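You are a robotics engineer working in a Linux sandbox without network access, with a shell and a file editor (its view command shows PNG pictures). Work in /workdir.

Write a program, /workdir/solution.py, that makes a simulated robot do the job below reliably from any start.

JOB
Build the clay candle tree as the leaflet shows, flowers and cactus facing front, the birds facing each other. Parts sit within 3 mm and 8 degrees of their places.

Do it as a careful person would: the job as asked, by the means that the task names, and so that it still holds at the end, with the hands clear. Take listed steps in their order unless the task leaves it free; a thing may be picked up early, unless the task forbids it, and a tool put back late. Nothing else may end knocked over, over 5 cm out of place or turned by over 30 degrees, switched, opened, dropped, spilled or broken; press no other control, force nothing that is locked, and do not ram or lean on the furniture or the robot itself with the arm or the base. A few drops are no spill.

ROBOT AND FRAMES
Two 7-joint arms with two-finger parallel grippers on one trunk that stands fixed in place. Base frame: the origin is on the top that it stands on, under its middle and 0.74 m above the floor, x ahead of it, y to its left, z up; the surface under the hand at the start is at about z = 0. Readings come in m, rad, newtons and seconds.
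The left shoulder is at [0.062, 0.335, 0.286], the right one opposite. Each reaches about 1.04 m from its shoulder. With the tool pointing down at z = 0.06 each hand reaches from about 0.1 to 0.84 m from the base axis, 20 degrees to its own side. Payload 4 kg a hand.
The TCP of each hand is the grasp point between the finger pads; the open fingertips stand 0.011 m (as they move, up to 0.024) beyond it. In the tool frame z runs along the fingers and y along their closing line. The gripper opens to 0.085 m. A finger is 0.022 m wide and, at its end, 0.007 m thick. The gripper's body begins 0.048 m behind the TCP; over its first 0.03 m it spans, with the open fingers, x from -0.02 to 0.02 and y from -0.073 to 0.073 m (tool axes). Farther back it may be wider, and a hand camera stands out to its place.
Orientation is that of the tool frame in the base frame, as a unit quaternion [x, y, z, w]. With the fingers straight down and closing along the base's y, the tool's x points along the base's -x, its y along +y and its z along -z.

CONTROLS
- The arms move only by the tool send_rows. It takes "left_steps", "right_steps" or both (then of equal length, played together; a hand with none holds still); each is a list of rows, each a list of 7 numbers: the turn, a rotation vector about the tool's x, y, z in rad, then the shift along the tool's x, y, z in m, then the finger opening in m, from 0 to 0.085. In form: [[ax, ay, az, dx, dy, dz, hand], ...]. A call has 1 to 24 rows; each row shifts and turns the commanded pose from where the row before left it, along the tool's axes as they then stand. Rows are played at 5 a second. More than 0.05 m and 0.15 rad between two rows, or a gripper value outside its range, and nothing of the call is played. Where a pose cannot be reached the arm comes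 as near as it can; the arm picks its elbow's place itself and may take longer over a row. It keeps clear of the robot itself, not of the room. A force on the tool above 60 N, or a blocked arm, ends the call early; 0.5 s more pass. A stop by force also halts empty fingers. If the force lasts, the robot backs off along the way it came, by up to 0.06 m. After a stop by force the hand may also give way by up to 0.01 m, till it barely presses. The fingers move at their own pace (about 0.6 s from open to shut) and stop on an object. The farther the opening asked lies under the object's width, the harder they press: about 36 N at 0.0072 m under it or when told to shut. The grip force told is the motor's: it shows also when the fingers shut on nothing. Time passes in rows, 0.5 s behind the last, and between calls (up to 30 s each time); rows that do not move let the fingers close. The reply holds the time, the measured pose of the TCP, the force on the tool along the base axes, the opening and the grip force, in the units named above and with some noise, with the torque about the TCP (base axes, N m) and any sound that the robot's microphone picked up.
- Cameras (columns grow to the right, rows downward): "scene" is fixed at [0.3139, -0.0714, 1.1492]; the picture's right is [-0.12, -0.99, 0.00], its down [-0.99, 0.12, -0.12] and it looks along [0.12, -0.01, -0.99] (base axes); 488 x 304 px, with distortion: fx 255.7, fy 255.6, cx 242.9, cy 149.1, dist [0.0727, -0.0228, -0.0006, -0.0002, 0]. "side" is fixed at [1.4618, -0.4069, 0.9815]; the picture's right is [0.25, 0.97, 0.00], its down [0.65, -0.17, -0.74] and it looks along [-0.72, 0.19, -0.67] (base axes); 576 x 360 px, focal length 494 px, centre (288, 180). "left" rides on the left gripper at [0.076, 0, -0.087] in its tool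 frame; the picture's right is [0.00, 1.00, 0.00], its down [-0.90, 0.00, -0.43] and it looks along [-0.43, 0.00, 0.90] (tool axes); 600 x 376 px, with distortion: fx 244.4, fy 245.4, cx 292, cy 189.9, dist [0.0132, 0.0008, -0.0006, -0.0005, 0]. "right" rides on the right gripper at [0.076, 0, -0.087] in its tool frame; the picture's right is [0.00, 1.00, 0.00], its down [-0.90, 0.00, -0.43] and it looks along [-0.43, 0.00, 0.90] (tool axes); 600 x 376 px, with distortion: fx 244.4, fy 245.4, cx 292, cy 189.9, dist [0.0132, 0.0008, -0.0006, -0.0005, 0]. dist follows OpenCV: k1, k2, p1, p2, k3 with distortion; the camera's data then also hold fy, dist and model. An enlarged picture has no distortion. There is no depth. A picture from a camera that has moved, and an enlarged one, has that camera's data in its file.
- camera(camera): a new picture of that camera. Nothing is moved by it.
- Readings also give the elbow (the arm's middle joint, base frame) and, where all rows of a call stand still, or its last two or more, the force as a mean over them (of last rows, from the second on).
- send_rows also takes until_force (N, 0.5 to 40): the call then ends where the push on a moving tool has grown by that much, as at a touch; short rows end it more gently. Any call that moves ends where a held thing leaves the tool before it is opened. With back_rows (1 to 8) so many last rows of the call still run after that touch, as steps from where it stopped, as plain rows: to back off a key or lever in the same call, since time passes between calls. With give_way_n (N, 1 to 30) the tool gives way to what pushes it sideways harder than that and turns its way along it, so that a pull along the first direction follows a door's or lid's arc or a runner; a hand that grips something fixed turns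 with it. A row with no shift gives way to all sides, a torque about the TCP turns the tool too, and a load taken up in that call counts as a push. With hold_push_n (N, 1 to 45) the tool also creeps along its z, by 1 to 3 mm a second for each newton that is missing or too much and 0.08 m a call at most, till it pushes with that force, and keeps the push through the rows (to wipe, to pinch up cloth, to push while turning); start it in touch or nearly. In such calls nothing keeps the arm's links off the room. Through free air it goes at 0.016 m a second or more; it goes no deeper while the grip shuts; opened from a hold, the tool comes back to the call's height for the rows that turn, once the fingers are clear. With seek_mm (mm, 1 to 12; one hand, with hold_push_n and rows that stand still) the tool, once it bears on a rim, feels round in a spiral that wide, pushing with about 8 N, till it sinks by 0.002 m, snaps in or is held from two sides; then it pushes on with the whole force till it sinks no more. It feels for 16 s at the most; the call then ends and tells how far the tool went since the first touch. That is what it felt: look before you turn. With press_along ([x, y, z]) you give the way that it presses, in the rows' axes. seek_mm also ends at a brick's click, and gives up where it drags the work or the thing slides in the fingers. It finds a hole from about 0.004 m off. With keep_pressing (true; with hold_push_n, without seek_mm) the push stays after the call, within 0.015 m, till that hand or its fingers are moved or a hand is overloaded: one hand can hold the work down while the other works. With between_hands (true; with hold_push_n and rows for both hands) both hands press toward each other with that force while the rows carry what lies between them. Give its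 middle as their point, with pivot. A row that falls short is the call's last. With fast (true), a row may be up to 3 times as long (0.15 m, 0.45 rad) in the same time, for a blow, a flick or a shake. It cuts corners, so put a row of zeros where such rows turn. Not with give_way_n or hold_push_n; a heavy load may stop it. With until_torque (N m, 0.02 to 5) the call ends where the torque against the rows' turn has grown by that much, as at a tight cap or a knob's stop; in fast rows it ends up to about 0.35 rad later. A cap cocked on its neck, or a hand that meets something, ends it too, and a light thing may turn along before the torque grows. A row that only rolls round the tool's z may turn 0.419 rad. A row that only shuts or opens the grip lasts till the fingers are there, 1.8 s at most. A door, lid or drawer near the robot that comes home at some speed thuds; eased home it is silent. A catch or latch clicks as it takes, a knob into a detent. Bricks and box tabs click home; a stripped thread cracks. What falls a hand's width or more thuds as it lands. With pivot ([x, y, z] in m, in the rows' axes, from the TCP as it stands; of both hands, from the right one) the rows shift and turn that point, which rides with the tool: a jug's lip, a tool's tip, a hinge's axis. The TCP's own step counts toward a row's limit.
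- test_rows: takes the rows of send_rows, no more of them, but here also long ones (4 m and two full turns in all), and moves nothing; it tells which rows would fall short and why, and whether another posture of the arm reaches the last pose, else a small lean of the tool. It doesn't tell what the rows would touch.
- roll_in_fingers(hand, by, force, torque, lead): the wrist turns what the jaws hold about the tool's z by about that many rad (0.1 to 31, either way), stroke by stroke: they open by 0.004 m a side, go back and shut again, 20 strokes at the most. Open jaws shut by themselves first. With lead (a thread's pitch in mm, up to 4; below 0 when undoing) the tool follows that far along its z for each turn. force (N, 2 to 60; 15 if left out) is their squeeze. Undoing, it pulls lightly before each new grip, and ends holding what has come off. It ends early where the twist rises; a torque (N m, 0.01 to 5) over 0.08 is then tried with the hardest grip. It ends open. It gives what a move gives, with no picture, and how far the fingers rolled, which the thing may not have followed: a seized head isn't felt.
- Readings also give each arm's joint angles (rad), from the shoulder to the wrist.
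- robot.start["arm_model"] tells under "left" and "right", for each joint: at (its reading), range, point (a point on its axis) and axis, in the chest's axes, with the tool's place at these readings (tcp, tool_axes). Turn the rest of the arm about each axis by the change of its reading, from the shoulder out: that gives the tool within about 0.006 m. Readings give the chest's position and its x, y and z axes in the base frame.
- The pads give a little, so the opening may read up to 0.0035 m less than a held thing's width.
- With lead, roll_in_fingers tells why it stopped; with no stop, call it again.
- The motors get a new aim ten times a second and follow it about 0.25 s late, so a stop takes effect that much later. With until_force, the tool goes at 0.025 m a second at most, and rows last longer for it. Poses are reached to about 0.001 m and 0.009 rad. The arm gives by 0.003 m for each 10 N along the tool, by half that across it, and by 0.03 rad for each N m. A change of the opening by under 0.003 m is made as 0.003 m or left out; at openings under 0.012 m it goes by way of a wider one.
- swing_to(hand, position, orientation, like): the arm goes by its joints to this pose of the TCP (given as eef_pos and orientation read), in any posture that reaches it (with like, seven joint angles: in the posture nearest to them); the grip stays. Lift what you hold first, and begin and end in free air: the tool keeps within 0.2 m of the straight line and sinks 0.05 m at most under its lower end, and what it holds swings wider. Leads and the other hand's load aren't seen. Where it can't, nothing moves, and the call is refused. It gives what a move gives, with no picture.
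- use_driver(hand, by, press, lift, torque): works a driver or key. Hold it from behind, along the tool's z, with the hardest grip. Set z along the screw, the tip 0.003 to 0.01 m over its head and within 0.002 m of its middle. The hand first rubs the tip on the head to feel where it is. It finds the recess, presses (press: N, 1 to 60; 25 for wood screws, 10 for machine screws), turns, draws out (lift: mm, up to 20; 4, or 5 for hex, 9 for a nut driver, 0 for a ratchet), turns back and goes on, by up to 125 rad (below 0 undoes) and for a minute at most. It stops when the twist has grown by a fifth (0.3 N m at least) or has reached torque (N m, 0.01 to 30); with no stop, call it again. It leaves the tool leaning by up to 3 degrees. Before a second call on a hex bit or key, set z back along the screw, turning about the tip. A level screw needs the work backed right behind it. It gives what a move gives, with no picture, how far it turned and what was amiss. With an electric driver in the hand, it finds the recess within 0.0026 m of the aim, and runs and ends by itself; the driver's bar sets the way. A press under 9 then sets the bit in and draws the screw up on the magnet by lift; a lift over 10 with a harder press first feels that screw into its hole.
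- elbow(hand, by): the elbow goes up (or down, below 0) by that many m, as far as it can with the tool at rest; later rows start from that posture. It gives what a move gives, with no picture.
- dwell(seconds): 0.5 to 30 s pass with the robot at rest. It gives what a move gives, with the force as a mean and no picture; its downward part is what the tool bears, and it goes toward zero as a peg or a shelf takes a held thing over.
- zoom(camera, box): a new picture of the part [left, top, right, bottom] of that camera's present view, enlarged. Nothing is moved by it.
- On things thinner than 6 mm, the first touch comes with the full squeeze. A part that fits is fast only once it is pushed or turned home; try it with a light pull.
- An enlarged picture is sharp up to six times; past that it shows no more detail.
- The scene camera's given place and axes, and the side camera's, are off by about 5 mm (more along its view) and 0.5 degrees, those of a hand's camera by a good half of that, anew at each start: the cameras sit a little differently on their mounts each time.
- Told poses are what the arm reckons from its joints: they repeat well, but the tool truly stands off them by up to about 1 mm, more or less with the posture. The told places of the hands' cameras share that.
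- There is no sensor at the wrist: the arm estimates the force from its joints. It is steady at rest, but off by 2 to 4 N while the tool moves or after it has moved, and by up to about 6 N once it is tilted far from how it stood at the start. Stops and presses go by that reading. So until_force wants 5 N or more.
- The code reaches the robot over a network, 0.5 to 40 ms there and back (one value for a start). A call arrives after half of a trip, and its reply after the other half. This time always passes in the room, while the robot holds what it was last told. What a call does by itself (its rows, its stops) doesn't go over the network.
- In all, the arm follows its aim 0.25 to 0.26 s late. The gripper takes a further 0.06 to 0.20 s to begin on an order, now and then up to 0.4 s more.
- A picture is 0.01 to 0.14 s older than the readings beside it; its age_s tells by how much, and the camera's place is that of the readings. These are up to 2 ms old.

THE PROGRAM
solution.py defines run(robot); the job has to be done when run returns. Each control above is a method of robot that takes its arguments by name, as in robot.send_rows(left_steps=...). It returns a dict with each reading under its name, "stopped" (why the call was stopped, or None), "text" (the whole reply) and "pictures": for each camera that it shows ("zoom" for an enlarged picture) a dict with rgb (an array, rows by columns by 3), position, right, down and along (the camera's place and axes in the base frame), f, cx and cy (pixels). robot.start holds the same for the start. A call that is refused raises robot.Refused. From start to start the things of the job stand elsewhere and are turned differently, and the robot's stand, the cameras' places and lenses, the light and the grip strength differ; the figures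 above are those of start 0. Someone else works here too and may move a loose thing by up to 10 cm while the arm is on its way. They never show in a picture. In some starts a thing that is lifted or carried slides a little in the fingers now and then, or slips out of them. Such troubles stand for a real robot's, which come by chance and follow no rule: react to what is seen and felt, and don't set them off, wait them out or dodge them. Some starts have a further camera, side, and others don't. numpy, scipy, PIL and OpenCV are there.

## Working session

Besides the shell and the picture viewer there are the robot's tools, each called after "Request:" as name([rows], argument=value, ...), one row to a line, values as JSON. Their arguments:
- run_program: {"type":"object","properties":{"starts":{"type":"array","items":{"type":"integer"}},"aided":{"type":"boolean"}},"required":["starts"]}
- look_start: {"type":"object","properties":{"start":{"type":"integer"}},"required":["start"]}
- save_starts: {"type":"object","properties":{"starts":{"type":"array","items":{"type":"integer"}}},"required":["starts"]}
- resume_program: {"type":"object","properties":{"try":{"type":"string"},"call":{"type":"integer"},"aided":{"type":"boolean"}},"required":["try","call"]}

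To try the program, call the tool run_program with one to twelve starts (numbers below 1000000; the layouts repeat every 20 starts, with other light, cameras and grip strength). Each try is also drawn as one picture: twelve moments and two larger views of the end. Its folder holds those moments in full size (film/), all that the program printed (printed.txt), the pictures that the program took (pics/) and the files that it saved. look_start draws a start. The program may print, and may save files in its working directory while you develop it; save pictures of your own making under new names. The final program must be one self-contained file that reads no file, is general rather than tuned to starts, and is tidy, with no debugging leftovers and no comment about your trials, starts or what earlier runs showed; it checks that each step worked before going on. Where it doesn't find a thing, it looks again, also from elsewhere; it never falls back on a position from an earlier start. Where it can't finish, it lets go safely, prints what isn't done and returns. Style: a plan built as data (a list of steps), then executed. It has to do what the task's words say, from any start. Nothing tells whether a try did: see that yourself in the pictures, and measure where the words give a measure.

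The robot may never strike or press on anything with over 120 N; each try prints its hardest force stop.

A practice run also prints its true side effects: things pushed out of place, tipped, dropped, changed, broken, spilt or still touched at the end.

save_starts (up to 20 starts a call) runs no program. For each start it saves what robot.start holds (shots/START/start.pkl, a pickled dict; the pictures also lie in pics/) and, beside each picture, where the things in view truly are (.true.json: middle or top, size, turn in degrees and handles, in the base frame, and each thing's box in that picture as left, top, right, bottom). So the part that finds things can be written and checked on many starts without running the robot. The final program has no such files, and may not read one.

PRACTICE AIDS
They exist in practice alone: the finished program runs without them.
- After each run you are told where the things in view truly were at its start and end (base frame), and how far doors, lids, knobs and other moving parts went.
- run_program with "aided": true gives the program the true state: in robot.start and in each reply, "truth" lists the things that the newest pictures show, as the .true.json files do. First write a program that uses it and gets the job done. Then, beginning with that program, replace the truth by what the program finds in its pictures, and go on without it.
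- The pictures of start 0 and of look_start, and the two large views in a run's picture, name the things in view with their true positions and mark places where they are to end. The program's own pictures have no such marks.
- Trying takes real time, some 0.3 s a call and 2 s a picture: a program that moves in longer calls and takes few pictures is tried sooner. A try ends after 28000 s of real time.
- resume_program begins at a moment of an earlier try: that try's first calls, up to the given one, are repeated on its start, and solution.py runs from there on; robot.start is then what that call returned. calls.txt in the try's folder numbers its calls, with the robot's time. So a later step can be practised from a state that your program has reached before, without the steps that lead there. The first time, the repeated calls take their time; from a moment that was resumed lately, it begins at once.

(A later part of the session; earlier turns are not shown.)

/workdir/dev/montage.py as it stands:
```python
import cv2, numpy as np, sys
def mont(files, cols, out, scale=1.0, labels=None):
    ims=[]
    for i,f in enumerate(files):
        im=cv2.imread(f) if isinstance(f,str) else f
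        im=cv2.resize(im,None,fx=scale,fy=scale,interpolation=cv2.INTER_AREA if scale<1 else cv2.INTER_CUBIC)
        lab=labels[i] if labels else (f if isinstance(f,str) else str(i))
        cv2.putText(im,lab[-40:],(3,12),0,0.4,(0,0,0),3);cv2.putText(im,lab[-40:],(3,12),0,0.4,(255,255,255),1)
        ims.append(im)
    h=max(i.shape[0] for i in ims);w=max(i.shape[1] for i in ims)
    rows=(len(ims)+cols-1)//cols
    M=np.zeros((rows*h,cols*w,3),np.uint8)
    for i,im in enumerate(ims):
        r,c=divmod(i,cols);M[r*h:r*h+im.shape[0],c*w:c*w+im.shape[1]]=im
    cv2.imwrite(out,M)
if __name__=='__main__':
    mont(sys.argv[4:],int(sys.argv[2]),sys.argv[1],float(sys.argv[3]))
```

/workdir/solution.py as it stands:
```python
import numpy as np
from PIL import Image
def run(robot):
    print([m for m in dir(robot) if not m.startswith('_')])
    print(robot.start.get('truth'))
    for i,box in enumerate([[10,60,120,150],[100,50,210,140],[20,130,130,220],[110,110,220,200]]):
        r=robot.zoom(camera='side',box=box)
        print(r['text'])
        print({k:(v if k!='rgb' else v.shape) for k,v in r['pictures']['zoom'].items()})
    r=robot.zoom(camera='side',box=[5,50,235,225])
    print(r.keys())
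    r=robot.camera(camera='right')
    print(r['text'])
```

View /workdir/dev/m1.png

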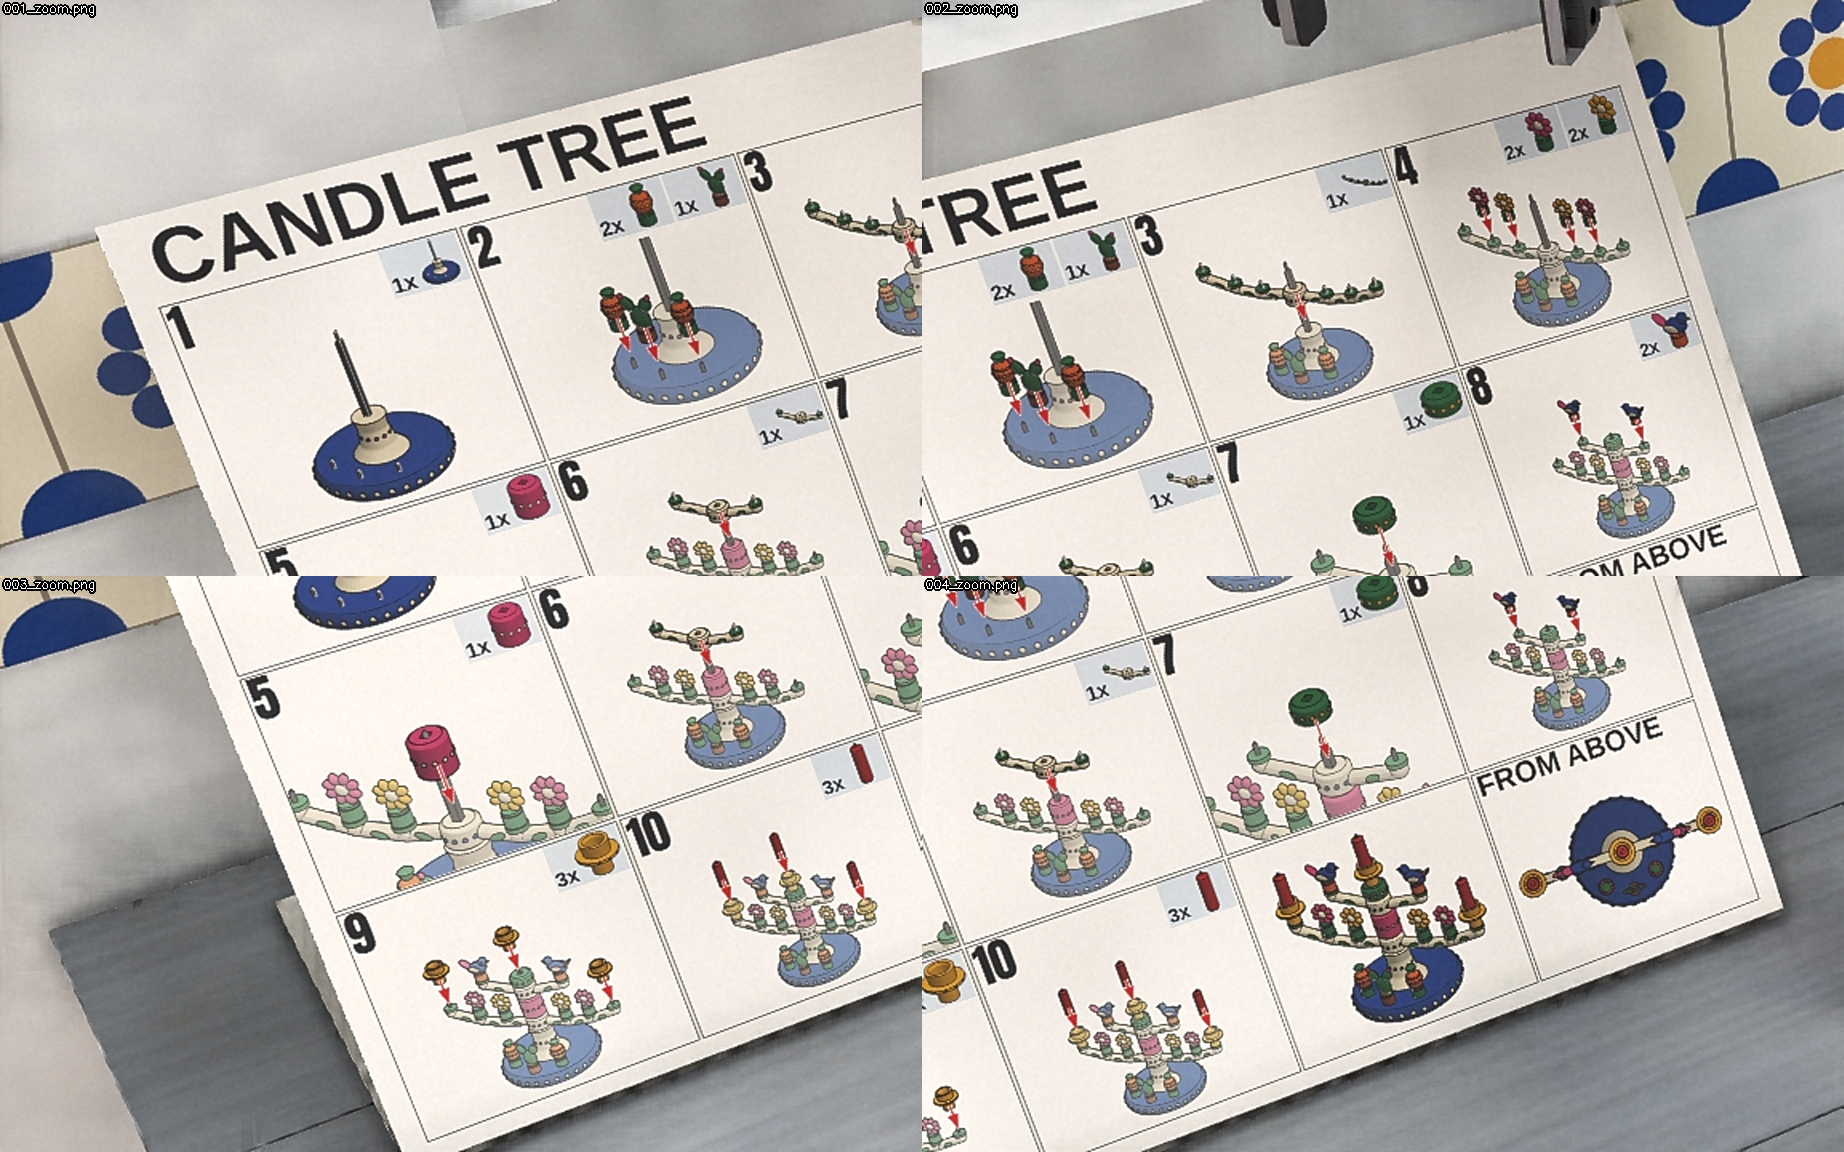

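View /workdir/runs/002_start9/film.png

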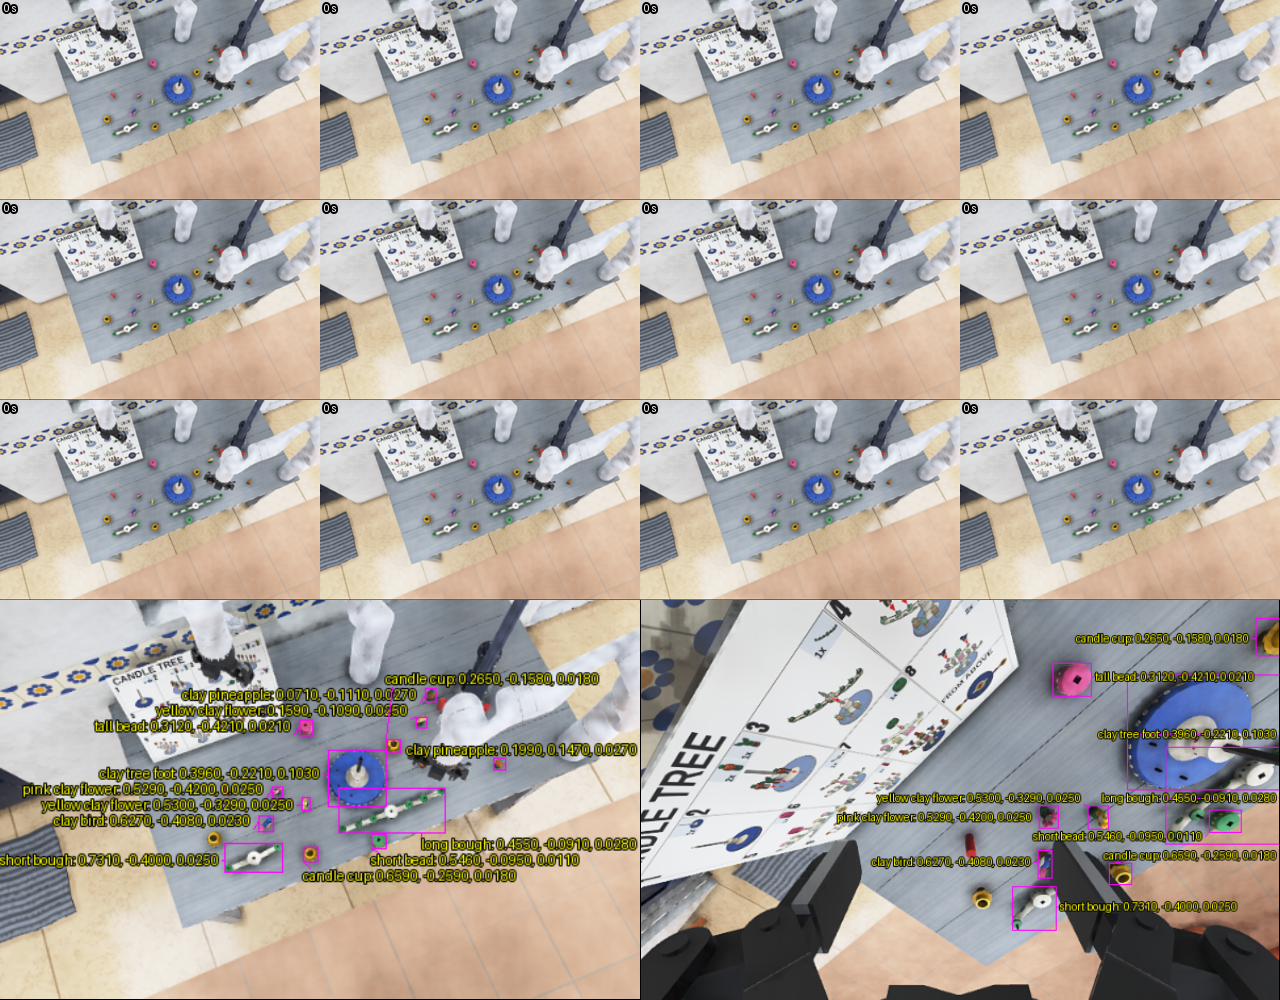

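```bash
cd /workdir; cat > dev/common.py <<'E'
import numpy as np, cv2, pickle, json, glob
def load(s): return pickle.load(open(f'/workdir/shots/{s}/start.pkl','rb'))
def truth(s):
    d={}
    for f in glob.glob(f'/workdir/shots/{s}/pics/*.true.json'):
        for t in json.load(open(f))['things']:
            d[(t['name'],tuple(t['centre']))]=t
    return list(d.values())
def proj(p,X):
    X=np.asarray(X,float)-np.asarray(p['position'])
    x=X@np.asarray(p['right']);y=X@np.asarray(p['down']);z=X@np.asarray(p['along'])
    x=x/z;y=y/z
    if 'dist' in p:
        k1,k2,p1,p2,k3=p['dist'];r2=x*x+y*y
        g=1+k1*r2+k2*r2*r2+k3*r2**3
        x,y=x*g+2*p1*x*y+p2*(r2+2*x*x),y*g+p1*(r2+2*y*y)+2*p2*x*y
    return np.stack([p['f']*x+p['cx'],p.get('fy',p['f'])*y+p['cy']],-1)
def loadpic(f):
    p=json.load(open(f[:-4]+'.json'))
    p={k:(np.array(v) if isinstance(v,list) else v) for k,v in p.items()}
    p['rgb']=cv2.imread(f)[...,::-1].copy()
    return p
E
cat > dev/top.py <<'E'
import sys; sys.path.insert(0,'/workdir/dev')
from common import *; from montage import mont
ims=[]
for s in range(20):
    d=load(s);p=d['pictures']['scene']
    res=0.003
    xs=np.arange(1.0,-0.25,-res);ys=np.arange(0.7,-0.9,-res)
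    X=np.stack(np.broadcast_arrays(xs[:,None],ys[None,:],0.0),-1)
    uv=proj(p,X).astype(np.float32)
    im=cv2.remap(p['rgb'][...,::-1],uv[...,0],uv[...,1],cv2.INTER_LINEAR)
    px=lambda x,y:(int((0.7-y)/res),int((1.0-x)/res))
    for x,y in [(0.06,0.33),(0.06,-0.33),(0,0)]: cv2.circle(im,px(x,y),15,(0,0,255),1)
    for t in truth(s):
        c=t['centre'];cv2.circle(im,px(c[0],c[1]),2,(0,255,255),-1)
        if 'foot' in t['name']:
            a=np.radians(t['yaw']);cv2.line(im,px(c[0]-.16*np.cos(a),c[1]-.16*np.sin(a)),px(c[0]+.16*np.cos(a),c[1]+.16*np.sin(a)),(255,0,255),1)
            cv2.line(im,px(c[0],c[1]),px(c[0]+.1*np.sin(a),c[1]-.1*np.cos(a)),(255,255,0),1)
    ims.append(im)
    print(s,list(d['pictures']),p['position'],p['f'],p['rgb'].shape,d['pictures']['left']['f'],d['pictures']['left']['rgb'].shape,d['left_eef_pos'],d['right_eef_pos'],d['arm_model']['left']['point'][0],d['arm_model']['right']['point'][0],d['chest position'])
mont(ims[:12],4,'/workdir/dev/m1.png',0.92)
mont(ims[12:],4,'/workdir/dev/m2.png',0.92,labels=[str(i) for i in range(12,20)])
E
python3 dev/top.py
```

```text
0 ['scene', 'right', 'left', 'side'] [ 0.3139 -0.0714  1.1492] 255.7 (304, 488, 3) 244.4 (376, 600, 3) [0.4585, -0.0348, 0.3594] [0.3931, -0.4338, 0.3049] [0.06, 0.33, -0.1283] [0.06, -0.33, -0.1283] [-0.0001, -0.0001, 0.2857]
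1 ['scene', 'right', 'left', 'side'] [ 0.6807 -0.0755  1.1433] 379.7 (304, 488, 3) 244.4 (376, 600, 3) [0.5407, -0.0516, 0.3177] [0.3939, -0.4995, 0.2991] [0.06, 0.33, -0.1283] [0.06, -0.33, -0.1283] [-0.0001, 0.0001, 0.2857]
2 ['scene', 'right', 'left', 'side'] [ 0.7205 -0.2342  1.1994] 287.5 (304, 488, 3) 244.4 (376, 600, 3) [0.5409, 0.0521, 0.2946] [0.4657, -0.4195, 0.339] [0.06, 0.33, -0.1283] [0.06, -0.33, -0.1283] [-0.0, -0.0, 0.2858]
3 ['scene', 'right', 'left', 'side'] [0.6359 0.0026 1.163 ] 367.7 (304, 488, 3) 244.4 (376, 600, 3) [0.4577, 0.0429, 0.251] [0.4035, -0.4192, 0.3427] [0.06, 0.33, -0.1283] [0.06, -0.33, -0.1283] [-0.0002, 0.0001, 0.2856]
4 ['scene', 'right', 'left', 'side'] [0.4869 0.1099 1.1901] 283.5 (304, 488, 3) 244.4 (376, 600, 3) [0.5434, -0.0029, 0.2797] [0.3858, -0.475, 0.3033] [0.06, 0.33, -0.1283] [0.06, -0.33, -0.1283] [0.0001, -0.0, 0.2856]
5 ['scene', 'right', 'left', 'side'] [ 0.4288 -0.1578  1.1784] 236.9 (304, 488, 3) 244.4 (376, 600, 3) [0.4603, 0.0023, 0.3593] [0.3923, -0.4832, 0.2984] [0.06, 0.33, -0.1283] [0.06, -0.33, -0.1283] [-0.0, 0.0, 0.2858]
6 ['scene', 'right', 'left', 'side'] [ 0.5052 -0.3492  1.1452] 189.0 (304, 488, 3) 244.4 (376, 600, 3) [0.4592, -0.0238, 0.3595] [0.4077, -0.4237, 0.3072] [0.06, 0.33, -0.1283] [0.06, -0.33, -0.1283] [-0.0, -0.0, 0.2857]
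7 ['scene', 'right', 'left', 'side'] [0.0172 0.0306 1.0888] 269.3 (304, 488, 3) 244.4 (376, 600, 3) [0.458, -0.0325, 0.3592] [0.425, -0.6286, 0.3216] [0.06, 0.33, -0.1283] [0.06, -0.33, -0.1283] [-0.0, 0.0002, 0.2859]
8 ['scene', 'right', 'left', 'side'] [ 0.5872 -0.0365  1.1394] 338.7 (304, 488, 3) 244.4 (376, 600, 3) [0.5418, 0.039, 0.3372] [0.4306, -0.4905, 0.2736] [0.06, 0.33, -0.1283] [0.06, -0.33, -0.1283] [0.0, 0.0002, 0.2859]
9 ['scene', 'right', 'left', 'side'] [ 0.8562 -0.1377  1.5315] 407.7 (304, 488, 3) 244.4 (376, 600, 3) [0.3748, -0.0372, 0.2503] [0.3801, -0.5879, 0.3448] [0.06, 0.33, -0.1283] [0.06, -0.33, -0.1283] [0.0001, 0.0002, 0.2857]
10 ['scene', 'right', 'left', 'side'] [ 0.5158 -0.1643  1.1809] 407.7 (304, 488, 3) 244.4 (376, 600, 3) [0.4344, 0.1507, 0.3272] [0.5017, -0.2095, 0.2562] [0.06, 0.33, -0.1283] [0.06, -0.33, -0.1283] [-0.0001, -0.0001, 0.2858]
11 ['scene', 'right', 'left', 'side'] [ 0.8019 -0.036   1.4526] 407.7 (304, 488, 3) 244.4 (376, 600, 3) [0.4528, -0.0762, 0.3538] [0.457, -0.5983, 0.2876] [0.06, 0.33, -0.1283] [0.06, -0.33, -0.1283] [0.0001, 0.0, 0.2857]
12 ['scene', 'right', 'left', 'side'] [ 0.1668 -0.3234  1.5436] 402.7 (304, 488, 3) 244.4 (376, 600, 3) [0.4596, -0.0103, 0.3597] [0.3865, -0.4939, 0.3546] [0.06, 0.33, -0.1283] [0.06, -0.33, -0.1283] [-0.0001, 0.0001, 0.2858]
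13 ['scene', 'right', 'left', 'side'] [ 0.7332 -0.1446  1.1132] 332.9 (304, 488, 3) 244.4 (376, 600, 3) [0.5412, -0.0504, 0.3026] [0.5148, -0.5306, 0.2943] [0.06, 0.33, -0.1283] [0.06, -0.33, -0.1283] [0.0002, -0.0001, 0.2857]
14 ['scene', 'right', 'left', 'side'] [ 0.1279 -0.0845  1.2307] 253.7 (304, 488, 3) 244.4 (376, 600, 3) [0.4587, -0.0338, 0.3595] [0.4314, -0.5818, 0.344] [0.06, 0.33, -0.1283] [0.06, -0.33, -0.1283] [-0.0, 0.0001, 0.2858]
15 ['scene', 'right', 'left', 'side'] [ 0.0548 -0.0551  1.1677] 328.9 (304, 488, 3) 244.4 (376, 600, 3) [0.5398, -0.0598, 0.2993] [0.4805, -0.5792, 0.2683] [0.06, 0.33, -0.1283] [0.06, -0.33, -0.1283] [0.0001, -0.0001, 0.2858]
16 ['scene', 'right', 'left', 'side'] [ 0.421  -0.1934  1.2277] 363.2 (304, 488, 3) 244.4 (376, 600, 3) [0.5429, -0.0233, 0.3318] [0.4517, -0.6017, 0.2694] [0.06, 0.33, -0.1283] [0.06, -0.33, -0.1283] [0.0003, -0.0001, 0.2857]
17 ['scene', 'right', 'left', 'side'] [ 0.2625 -0.2672  1.5407] 407.7 (304, 488, 3) 244.4 (376, 600, 3) [0.3728, -0.0511, 0.2622] [0.5009, -0.5708, 0.2823] [0.06, 0.33, -0.1283] [0.06, -0.33, -0.1283] [0.0002, 0.0, 0.2858]
18 ['scene', 'right', 'left', 'side'] [ 0.437  -0.2339  1.1709] 362.3 (304, 488, 3) 244.4 (376, 600, 3) [0.543, -0.019, 0.2916] [0.4665, -0.5819, 0.3055] [0.06, 0.33, -0.1283] [0.06, -0.33, -0.1283] [-0.0, -0.0001, 0.2857]
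19 ['scene', 'right', 'left', 'side'] [0.1149 0.1193 1.1388] 288.0 (304, 488, 3) 244.4 (376, 600, 3) [0.4599, -0.0021, 0.3597] [0.4872, -0.4442, 0.2719] [0.06, 0.33, -0.1283] [0.06, -0.33, -0.1283] [0.0001, 0.0, 0.2857]
```

View /workdir/dev/m1.png

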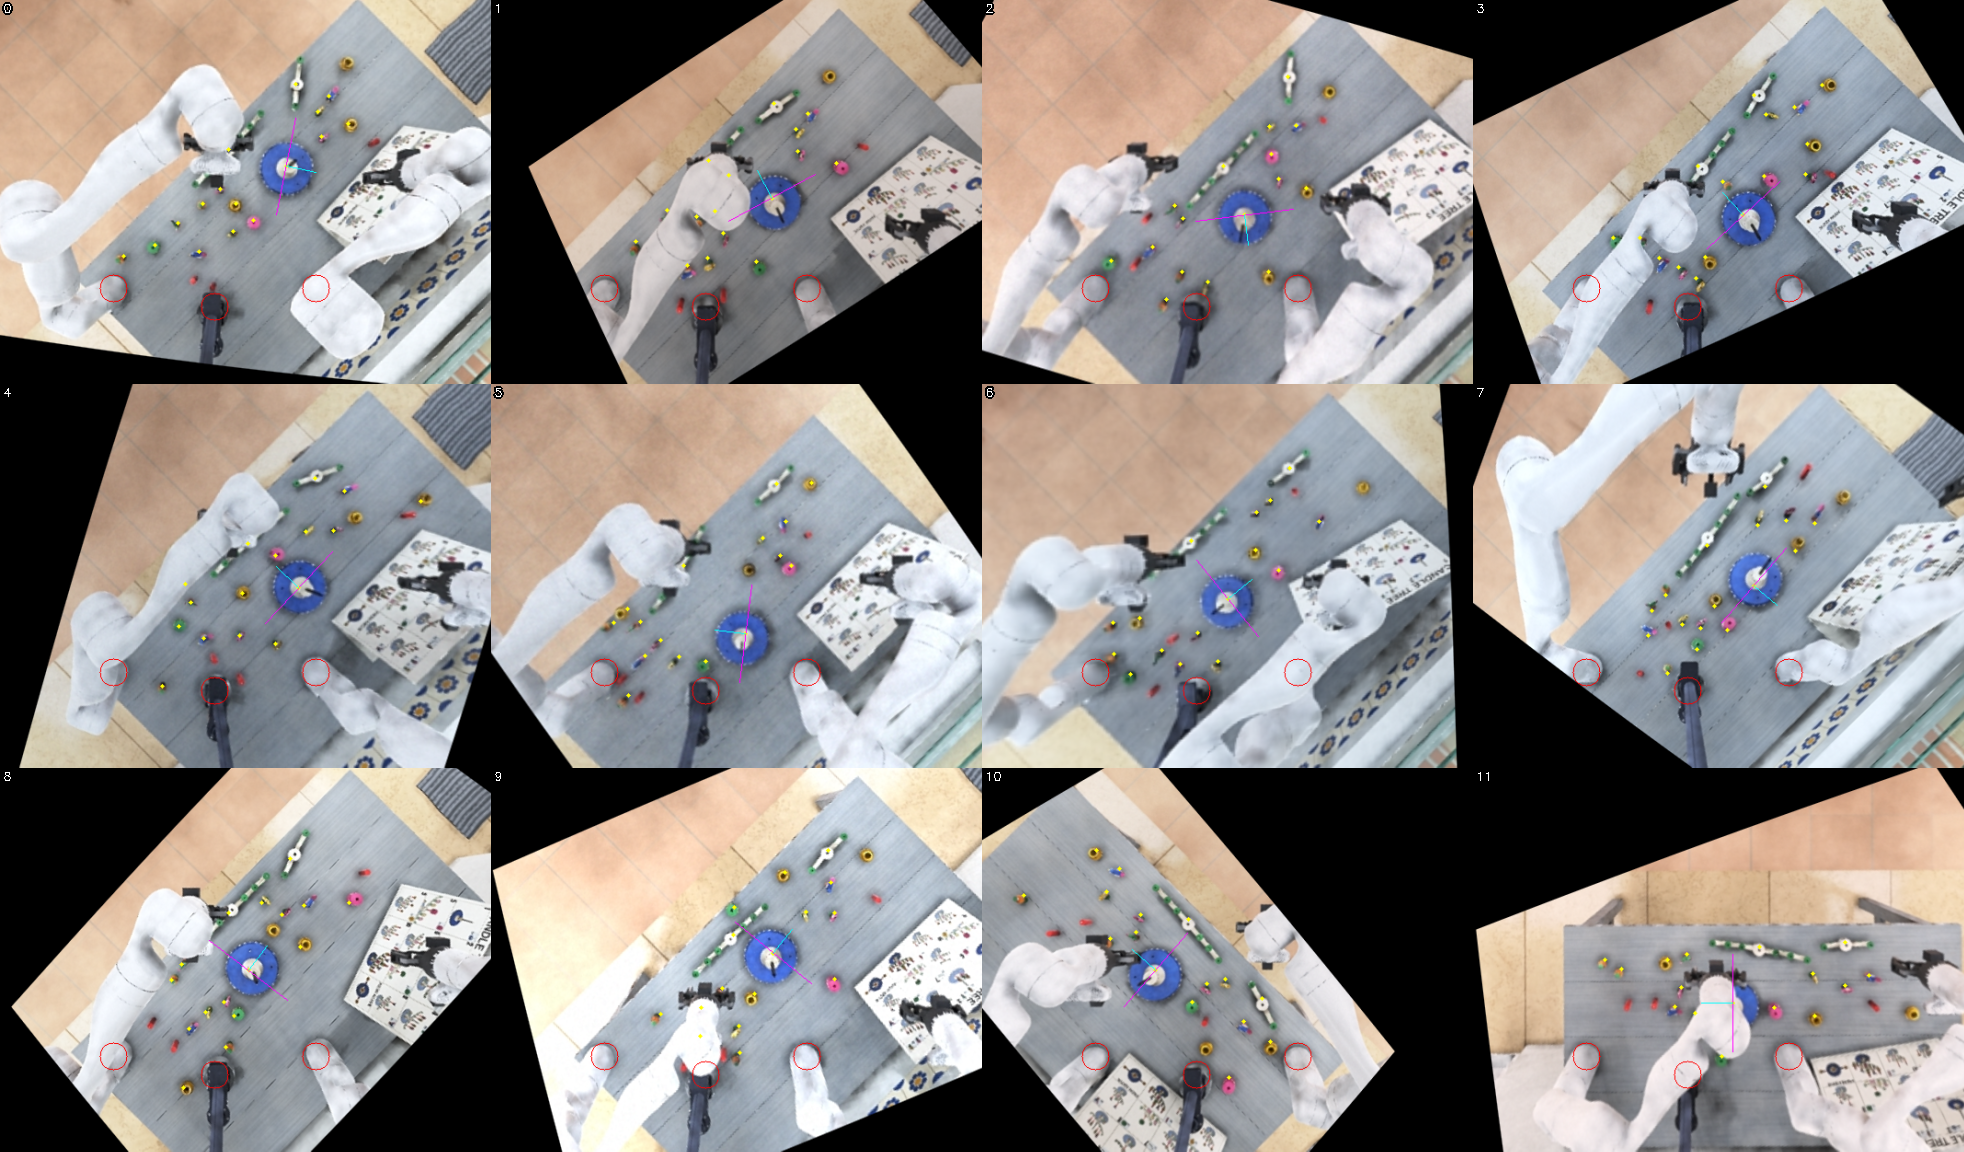

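View /workdir/dev/m2.png

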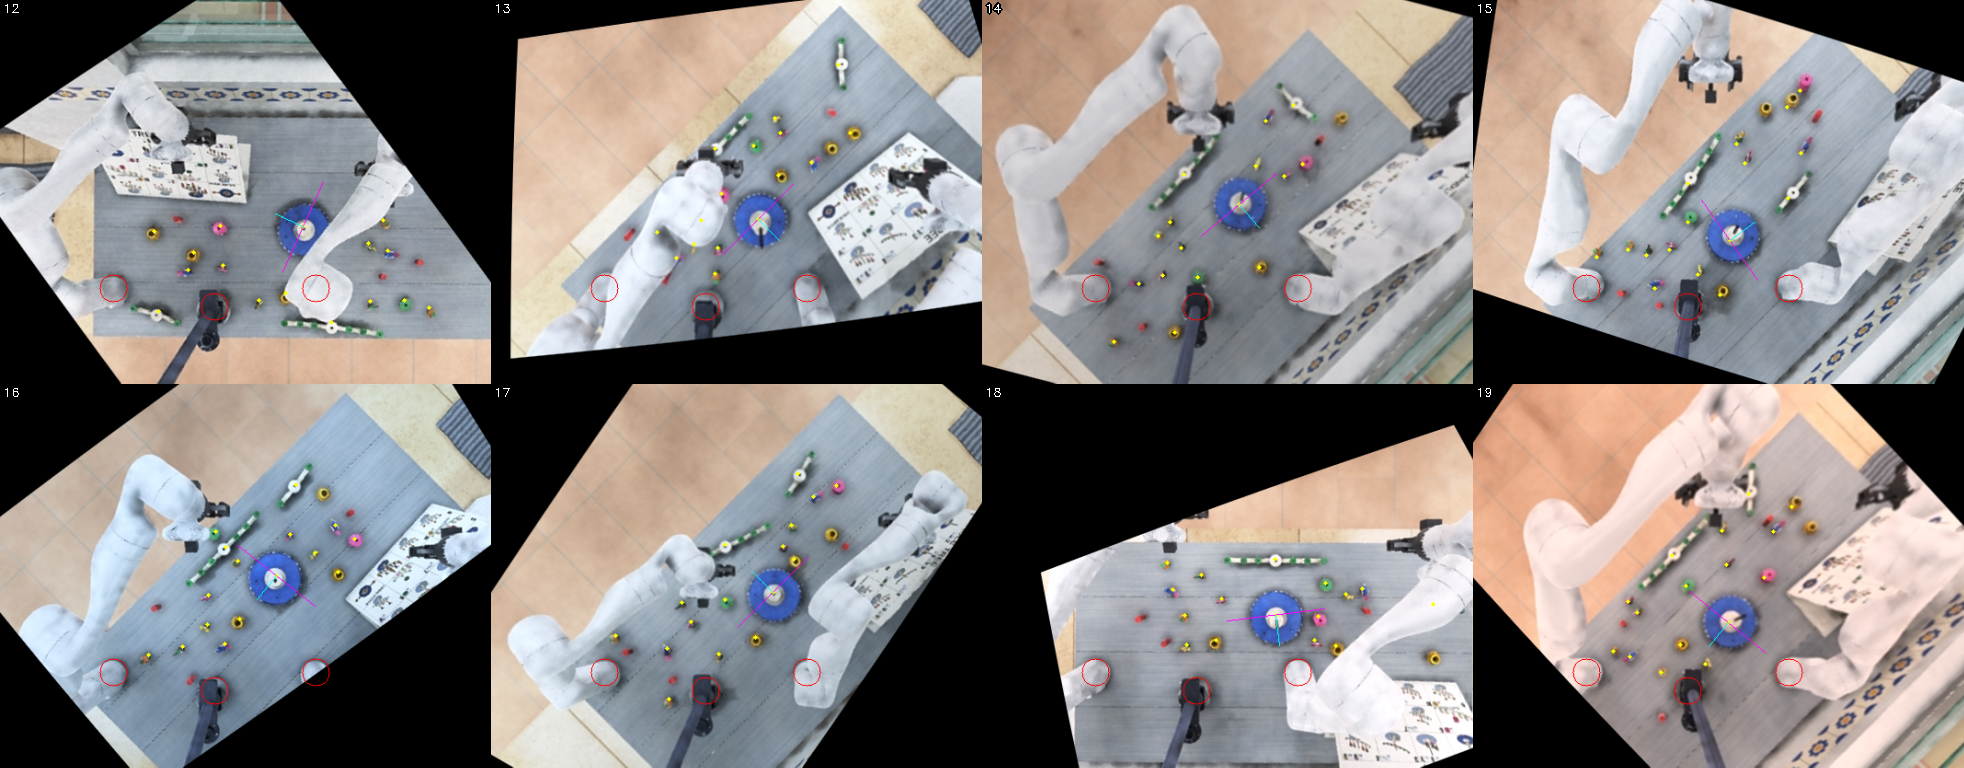

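```bash
cd /workdir; cat > dev/x_base.py <<'E'
import numpy as np, json, pickle, time
from scipy.spatial.transform import Rotation as Rot
CAM_P=np.array([0.0775,0,-0.0865]); a_=np.radians(25.48)
CAM_R=np.array([[0,1,0],[-np.cos(a_),0,-np.sin(a_)],[-np.sin(a_),0,np.cos(a_)]]).T
def down(yaw,tilt=0.0):
    # yaw: direction of tool x (camera side) in the base frame; tilt>0: the body leans toward the camera side
    x=np.array([np.cos(yaw),np.sin(yaw),0]);z=np.array([0,0,-1.0])
    R=np.stack([x,np.cross(z,x),z],1)
    return R@Rot.from_rotvec([0,-tilt,0]).as_matrix()
class X:
    def __init__(s,robot):
        s.r=robot; s.last=dict(robot.start); s.grip={h:min(0.085,s.last[h+'_grip_width']) for h in('left','right')}; s.log=[]
    def upd(s,r):
        s.last.update(r); return r
    def pose(s,h): return np.array(s.last[h+'_eef_pos']),Rot.from_quat(s.last[h+'_orientation']).as_matrix()
    def rows(s,h,p,R,step=0.04,astep=0.14,g=None):
        p0,R0=s.pose(h); p=np.array(p,float)
        rv=Rot.from_matrix(R0.T@R).as_rotvec()
        n=max(1,int(np.ceil(max(np.linalg.norm(p-p0)/step,np.linalg.norm(rv)/astep))))
        rows=[]
        for i in range(n):
            Ri=R0@Rot.from_rotvec(rv*i/n).as_matrix()
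            rows.append([*map(float,rv/n),*map(float,Ri.T@(p-p0)/n),s.grip[h] if g is None else g])
        return rows
    def move(s,h,p,R,step=0.04,astep=0.14,**kw):
        rows=s.rows(h,p,R,step,astep)
        for i in range(0,len(rows),24):
            r=s.upd(s.r.send_rows(**{h+'_steps':rows[i:i+24]},**kw))
            if r['stopped']: print('STOP',r['stopped']); break
        p1,R1=s.pose(h)
        print(h,'t',r['t'],'err',np.round((p1-p)*1000,1),np.round(Rot.from_matrix(R.T@R1).as_rotvec(),4),'q',r[h+'_joint angles'],'F',r[h+'_contact_force'],list(r['pictures']))
        return r
    def hand(s,h,g):
        s.grip[h]=g
        r=s.upd(s.r.send_rows(**{h+'_steps':[[0,0,0,0,0,0,g]]}));print('grip',r[h+'_grip_width'],r[h+'_gripper_force'],r['t']);return r
    def swing(s,h,p,R,like=None):
        kw={} if like is None else {'like':list(like)}
        r=s.upd(s.r.swing_to(hand=h,position=[float(v) for v in p],orientation=Rot.from_matrix(R).as_quat().tolist(),**kw))
        p1,R1=s.pose(h)
        print(h,'swing t',r['t'],'err',np.round((p1-p)*1000,1),'q',r[h+'_joint angles'],r['stopped'])
        return r
    def viewpose(s,tgt,az,tilt,dist,off=0.25):
        R=down(az,tilt); Rc=R@CAM_R
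        d=Rc@np.array([0,-np.sin(off),np.cos(off)])
        return np.array(tgt)-dist*d-R@CAM_P,R
    def zoom(s,h,tgt,k=6):
        p,R=s.pose(h); Rc=R@CAM_R; v=Rc.T@(np.array(tgt)-p-R@CAM_P)
        u,w=292+244.4*v[0]/v[2],190+245*v[1]/v[2]
        hw,hh=300/k,188/k
        u=min(max(u,hw),600-hw);w=min(max(w,hh),376-hh)
        r=s.r.zoom(camera=h,box=[u-hw,w-hh,u+hw,w+hh])
        return r['pictures']['zoom']
E
cat > dev/e1.py <<'E'
def run(robot):
    x=X(robot)
    T={}
    for t in robot.start['truth']: T.setdefault(t['name'],[]).append(t)
    f=np.array(T['clay tree foot'][0]['centre']);f[2]=0
    p,R=x.pose('right')
    r=x.move('right',p+[0,0,0.06],R); print(r['text']); print(r.keys())
    r=x.r.test_rows(right_steps=[[0,0,0,0.3,0.5,0,0.085]]); print(r)
    p,R=x.pose('left')
    x.move('left',[0.45,0.25,0.35],R)
    for az,tilt,tz,dist,k in [(180,0,0.03,0.42,3),(130,0.3,0.05,0.4,3),(90,0.5,0.03,0.35,3),(51,0.5,0.03,0.35,3)]:
        p,R=x.viewpose(f+[0,0,tz],np.radians(az),tilt,dist)
        print(p)
        h='left'
        x.move(h,p,R)
        x.zoom(h,f+[0,0,tz],k)
        x.zoom(h,f+[0,0,0.195],6)
        x.zoom(h,f+[0.035,0.04,0.03],6)
E
cat dev/x_base.py dev/e1.py > solution.py
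```

```text
(no output)
```

Request:
run_program(starts=[9], aided=true)

```text
start 9: the program ran to its end; ended at 15 s after 19 calls; force stops 0; side effects: none; picture: runs/003_start9/film.png
truly, at the start (base frame, m): clay tree foot middle [0.396, -0.221, 0.103], turned 51.0 degrees; long bough middle [0.455, -0.091, 0.028], turned 134.0 degrees; tall bead middle [0.312, -0.421, 0.021], turned -28.0 degrees; short bough middle [0.731, -0.4, 0.025], turned 137.0 degrees; short bead middle [0.546, -0.095, 0.011], turned -18.0 degrees; clay cactus middle [0.281, -0.054, 0.029], turned 14.0 degrees; clay pineapple middle [0.199, 0.147, 0.027], turned -5.0 degrees; clay pineapple middle [0.071, -0.111, 0.027], turned 135.0 degrees; yellow clay flower middle [0.53, -0.329, 0.025], turned -167.0 degrees; yellow clay flower middle [0.159, -0.109, 0.025], turned 130.0 degrees; pink clay flower middle [0.529, -0.42, 0.025], turned 149.0 degrees; pink clay flower middle [0.22, 0.013, 0.025], turned -176.0 degrees; clay bird middle [0.627, -0.408, 0.023], turned 161.0 degrees; clay bird middle [0.126, 0.018, 0.023], turned 120.0 degrees; candle cup middle [0.659, -0.259, 0.018], turned 177.0 degrees; candle cup middle [0.265, -0.158, 0.018], turned 22.0 degrees
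truly, at the end (base frame, m): clay tree foot middle [0.396, -0.221, 0.103], turned 51.0 degrees; long bough middle [0.455, -0.091, 0.028], turned 134.0 degrees; tall bead middle [0.312, -0.421, 0.021], turned -28.0 degrees; short bough middle [0.731, -0.4, 0.025], turned 137.0 degrees; short bead middle [0.546, -0.095, 0.011], turned -18.0 degrees; clay cactus middle [0.281, -0.054, 0.029], turned 14.0 degrees; clay pineapple middle [0.199, 0.147, 0.027], turned -5.0 degrees; clay pineapple middle [0.071, -0.111, 0.027], turned 135.0 degrees; yellow clay flower middle [0.53, -0.329, 0.025], turned -167.0 degrees; yellow clay flower middle [0.159, -0.109, 0.025], turned 130.0 degrees; pink clay flower middle [0.529, -0.42, 0.025], turned 149.0 degrees; pink clay flower middle [0.22, 0.013, 0.025], turned -176.0 degrees; clay bird middle [0.627, -0.408, 0.023], turned 161.0 degrees; clay bird middle [0.126, 0.018, 0.023], turned 120.0 degrees; candle cup middle [0.659, -0.259, 0.018], turned 177.0 degrees; candle cup middle [0.265, -0.158, 0.018], turned 22.0 degrees
0.095, 0.011], 'size': [0.038, 0.038, 0.022], 'yaw': -18.0, 'tilt': 0, 'foot_top_z': [0.0, 0.022]}, {'name': 'clay cactus', 'centre': [0.281, -0.054, 0.029], 'size': [0.039, 0.02, 0.058], 'yaw': 14.0, 'tilt': 0, 'foot_top_z': [0.0, 0.058]}, {'name': 'clay pineapple', 'centre': [0.199, 0.147, 0.027], 'size': [0.025, 0.025, 0.054], 'yaw': -5.0, 'tilt': 0, 'foot_top_z': [0.0, 0.054]}, {'name': 'clay pineapple', 'centre': [0.071, -0.111, 0.027], 'size': [0.025, 0.025, 0.054], 'yaw': 135.0, 'tilt': 0, 'foot_top_z': [0.0, 0.054]}, {'name': 'yellow clay flower', 'centre': [0.53, -0.329, 0.025], 'size': [0.034, 0.02, 0.049], 'yaw': -167.0, 'tilt': 0, 'foot_top_z': [0.0, 0.049]}, {'name': 'yellow clay flower', 'centre':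 [0.159, -0.109, 0.025], 'size': [0.034, 0.02, 0.049], 'yaw': 130.0, 'tilt': 0, 'foot_top_z': [0.0, 0.049]}, {'name': 'pink clay flower', 'centre': [0.529, -0.42, 0.025], 'size': [0.034, 0.02, 0.049], 'yaw': 149.0, 'tilt': 0, 'foot_top_z': [0.0, 0.049]}, {'name': 'pink clay flower', 'centre': [0.22, 0.013, 0.025], 'size': [0.034, 0.02, 0.049], 'yaw': -176.0, 'tilt': 0, 'foot_top_z': [0.0, 0.049]}, {'name': 'clay bird', 'centre': [0.627, -0.408, 0.023], 'size': [0.055, 0.02, 0.045], 'yaw': 161.0, 'tilt': 0, 'foot_top_z': [0.0, 0.045]}, {'name': 'clay bird', 'centre': [0.126, 0.018, 0.023], 'size': [0.055, 0.02, 0.045], 'yaw': 120.0, 'tilt': 0, 'foot_top_z': [0.0, 0.045]}, {'name': 'candle cup', 'centre': [0.659, -0.259, 0.018], 'size': [0.042, 0.042, 0.036], 'yaw': 177.0, 'tilt': 0, 'foot_top_z': [0.0, 0.036]}, {'name': 'candle cup', 'centre': [0.265, -0.158, 0.018], 'size': [0.042, 0.042, 0.036], 'yaw': 22.0, 'tilt': 0, 'foot_top_z': [0.0, 0.036]}], 'pictures': {}}
left t 4.4 err [-0.6 -1.2  0.1] [0. 0. 0.] q [0.154, 0.206, -0.063, 1.485, 0.014, 1.449, 2.925] F [-0.4, -1.3, -0.5] []
[ 0.39223759 -0.221       0.35556361]
left t 8.6 err [ 2.1 18.5  0. ] [ 0.  0. -0.] q [1.002, 0.986, -0.136, 0.105, 0.127, 2.051, 2.124] F [-2.2, 0.3, -0.5] []
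[ 0.3379502  -0.15181894  0.3423088 ]
left t 10.8 err [-0.2  0.6 -0.2] [-0.0017 -0.0045  0.0051] q [0.911, 0.387, -0.264, 1.321, 0.197, 1.154, 2.824] F [-1.2, -1.8, -1.0] []
[ 0.396      -0.10642605  0.26012839]
left t 13.4 err [-0.2  0.1  0.8] [ 0.0006 -0.0002 -0.0089] q [-0.033, 1.049, -1.693, 1.618, 1.079, 1.152, 3.06] F [-1.6, -0.2, -1.7] []
[ 0.46810372 -0.13195932  0.26012839]
left t 14.7 err [-61.6  22.4   0.1] [-0.2779 -0.0076 -0.5128] q [0.117, 1.414, -2.14, 1.548, 1.44, 1.632, 3.06] F [-2.6, 0.1, 0.1] []
```

```bash
cd /workdir; cut -c1-500 runs/003_start9/printed.txt | head -30; cd runs/003_start9/pics; ls; python3 ../../../dev/montage.py /workdir/dev/m1.png 3 1.05 *zoom*.png
```

```text
right t 1.5 err [ 0.1  0.5 -0.5] [ 0.    -0.002  0.   ] q [-0.464, 0.23, 0.295, 1.288, -0.068, 1.632, -2.395] F [-0.8, -0.2, -0.8] []
t: 1.5
left_eef_pos: [0.3747, -0.0372, 0.2502]
left_orientation: [0.0, 1.0, 0.0, 0.0]
left_contact_force: [0.1, -0.4, -0.1]
left_ft_torque: [0.05, 0.0, 0.0]
left_grip_width: 0.0851
left_gripper_force: 0.1
left_joint angles: [0.752, 0.469, -0.168, 1.44, 0.08, 1.239, 2.213]
left_elbow: [0.202, 0.2051, 0.6623]
right_eef_pos: [0.3802, -0.5874, 0.4043]
right_orientation: [0.0, 1.0, 0.0, 0.001]
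right_contact_force: [-0.8, -0.2, -0.8]
right_ft_torque: [0.08, -0.19, -0.15]
right_grip_width: 0.0851
right_gripper_force: 0.1
right_joint angles: [-0.464, 0.23, 0.295, 1.288, -0.068, 1.632, -2.395]
right_elbow: [0.145, -0.3791, 0.6949]
right joints allow a turn about the tool's z of: [0.698, -6.283]
chest position: [0.0001, 0.0002, 0.2857]
chest axes: [[1.0, 0.0, 0.0], [0.0, 1.0, 0.0], [0.0, 0.0, 1.0]]
dict_keys(['stopped', 'text', 't', 'left_eef_pos', 'left_orientation', 'left_contact_force', 'left_ft_torque', 'left_grip_width', 'left_gripper_force', 'left_joint angles', 'left_elbow', 'right_eef_pos', 'right_orientation', 'right_contact_force', 'right_ft_torque', 'right_grip_width', 'right_gripper_force', 'right_joint angles', 'right_elbow', "right joints allow a turn about the tool's z of", 'chest position', 'chest axes', 'truth', 'pictures'])
{'stopped': None, 'text': 'right hand would fall short: row 1 (row 1: joint 6, 7 at its end (1 is at the shoulder); short by 0.059 m and 0.0 rad; another posture of the arm reaches the last pose)', 'right hand would fall short': 'row 1 (row 1: joint 6, 7 at its end (1 is at the shoulder); short by 0.059 m and 0.0 rad; another posture of the arm reaches the last pose)', 'truth': [{'name': 'clay tree foot', 'centre': [0.396, -0.221, 0.103], 'size': [0.166, 0.166, 0.205], 'yaw': 51.0, 'tilt': 0, 'f
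left t 4.4 err [-0.6 -1.2  0.1] [0. 0. 0.] q [0.154, 0.206, -0.063, 1.485, 0.014, 1.449, 2.925] F [-0.4, -1.3, -0.5] []
[ 0.39223759 -0.221       0.35556361]
left t 8.6 err [ 2.1 18.5  0. ] [ 0.  0. -0.] q [1.002, 0.986, -0.136, 0.105, 0.127, 2.051, 2.124] F [-2.2, 0.3, -0.5] []
[ 0.3379502  -0.15181894  0.3423088 ]
left t 10.8 err [-0.2  0.6 -0.2] [-0.0017 -0.0045  0.0051] q [0.911, 0.387, -0.264, 1.321, 0.197, 1.154, 2.824] F [-1.2, -1.8, -1.0] []
[ 0.396      -0.10642605  0.26012839]
left t 13.4 err [-0.2  0.1  0.8] [ 0.0006 -0.0002 -0.0089] q [-0.033, 1.049, -1.693, 1.618, 1.079, 1.152, 3.06] F [-1.6, -0.2, -1.7] []
000_left.json
000_left.png
000_right.json
000_right.png
000_scene.json
000_scene.png
000_side.json
000_side.png
006_zoom.json
006_zoom.png
007_zoom.json
007_zoom.png
008_zoom.json
008_zoom.png
010_zoom.json
010_zoom.png
011_zoom.json
011_zoom.png
012_zoom.json
012_zoom.png
014_zoom.json
014_zoom.png
015_zoom.json
015_zoom.png
016_zoom.json
016_zoom.png
019_zoom.json
019_zoom.png
020_zoom.json
020_zoom.png
021_zoom.json
021_zoom.png
```

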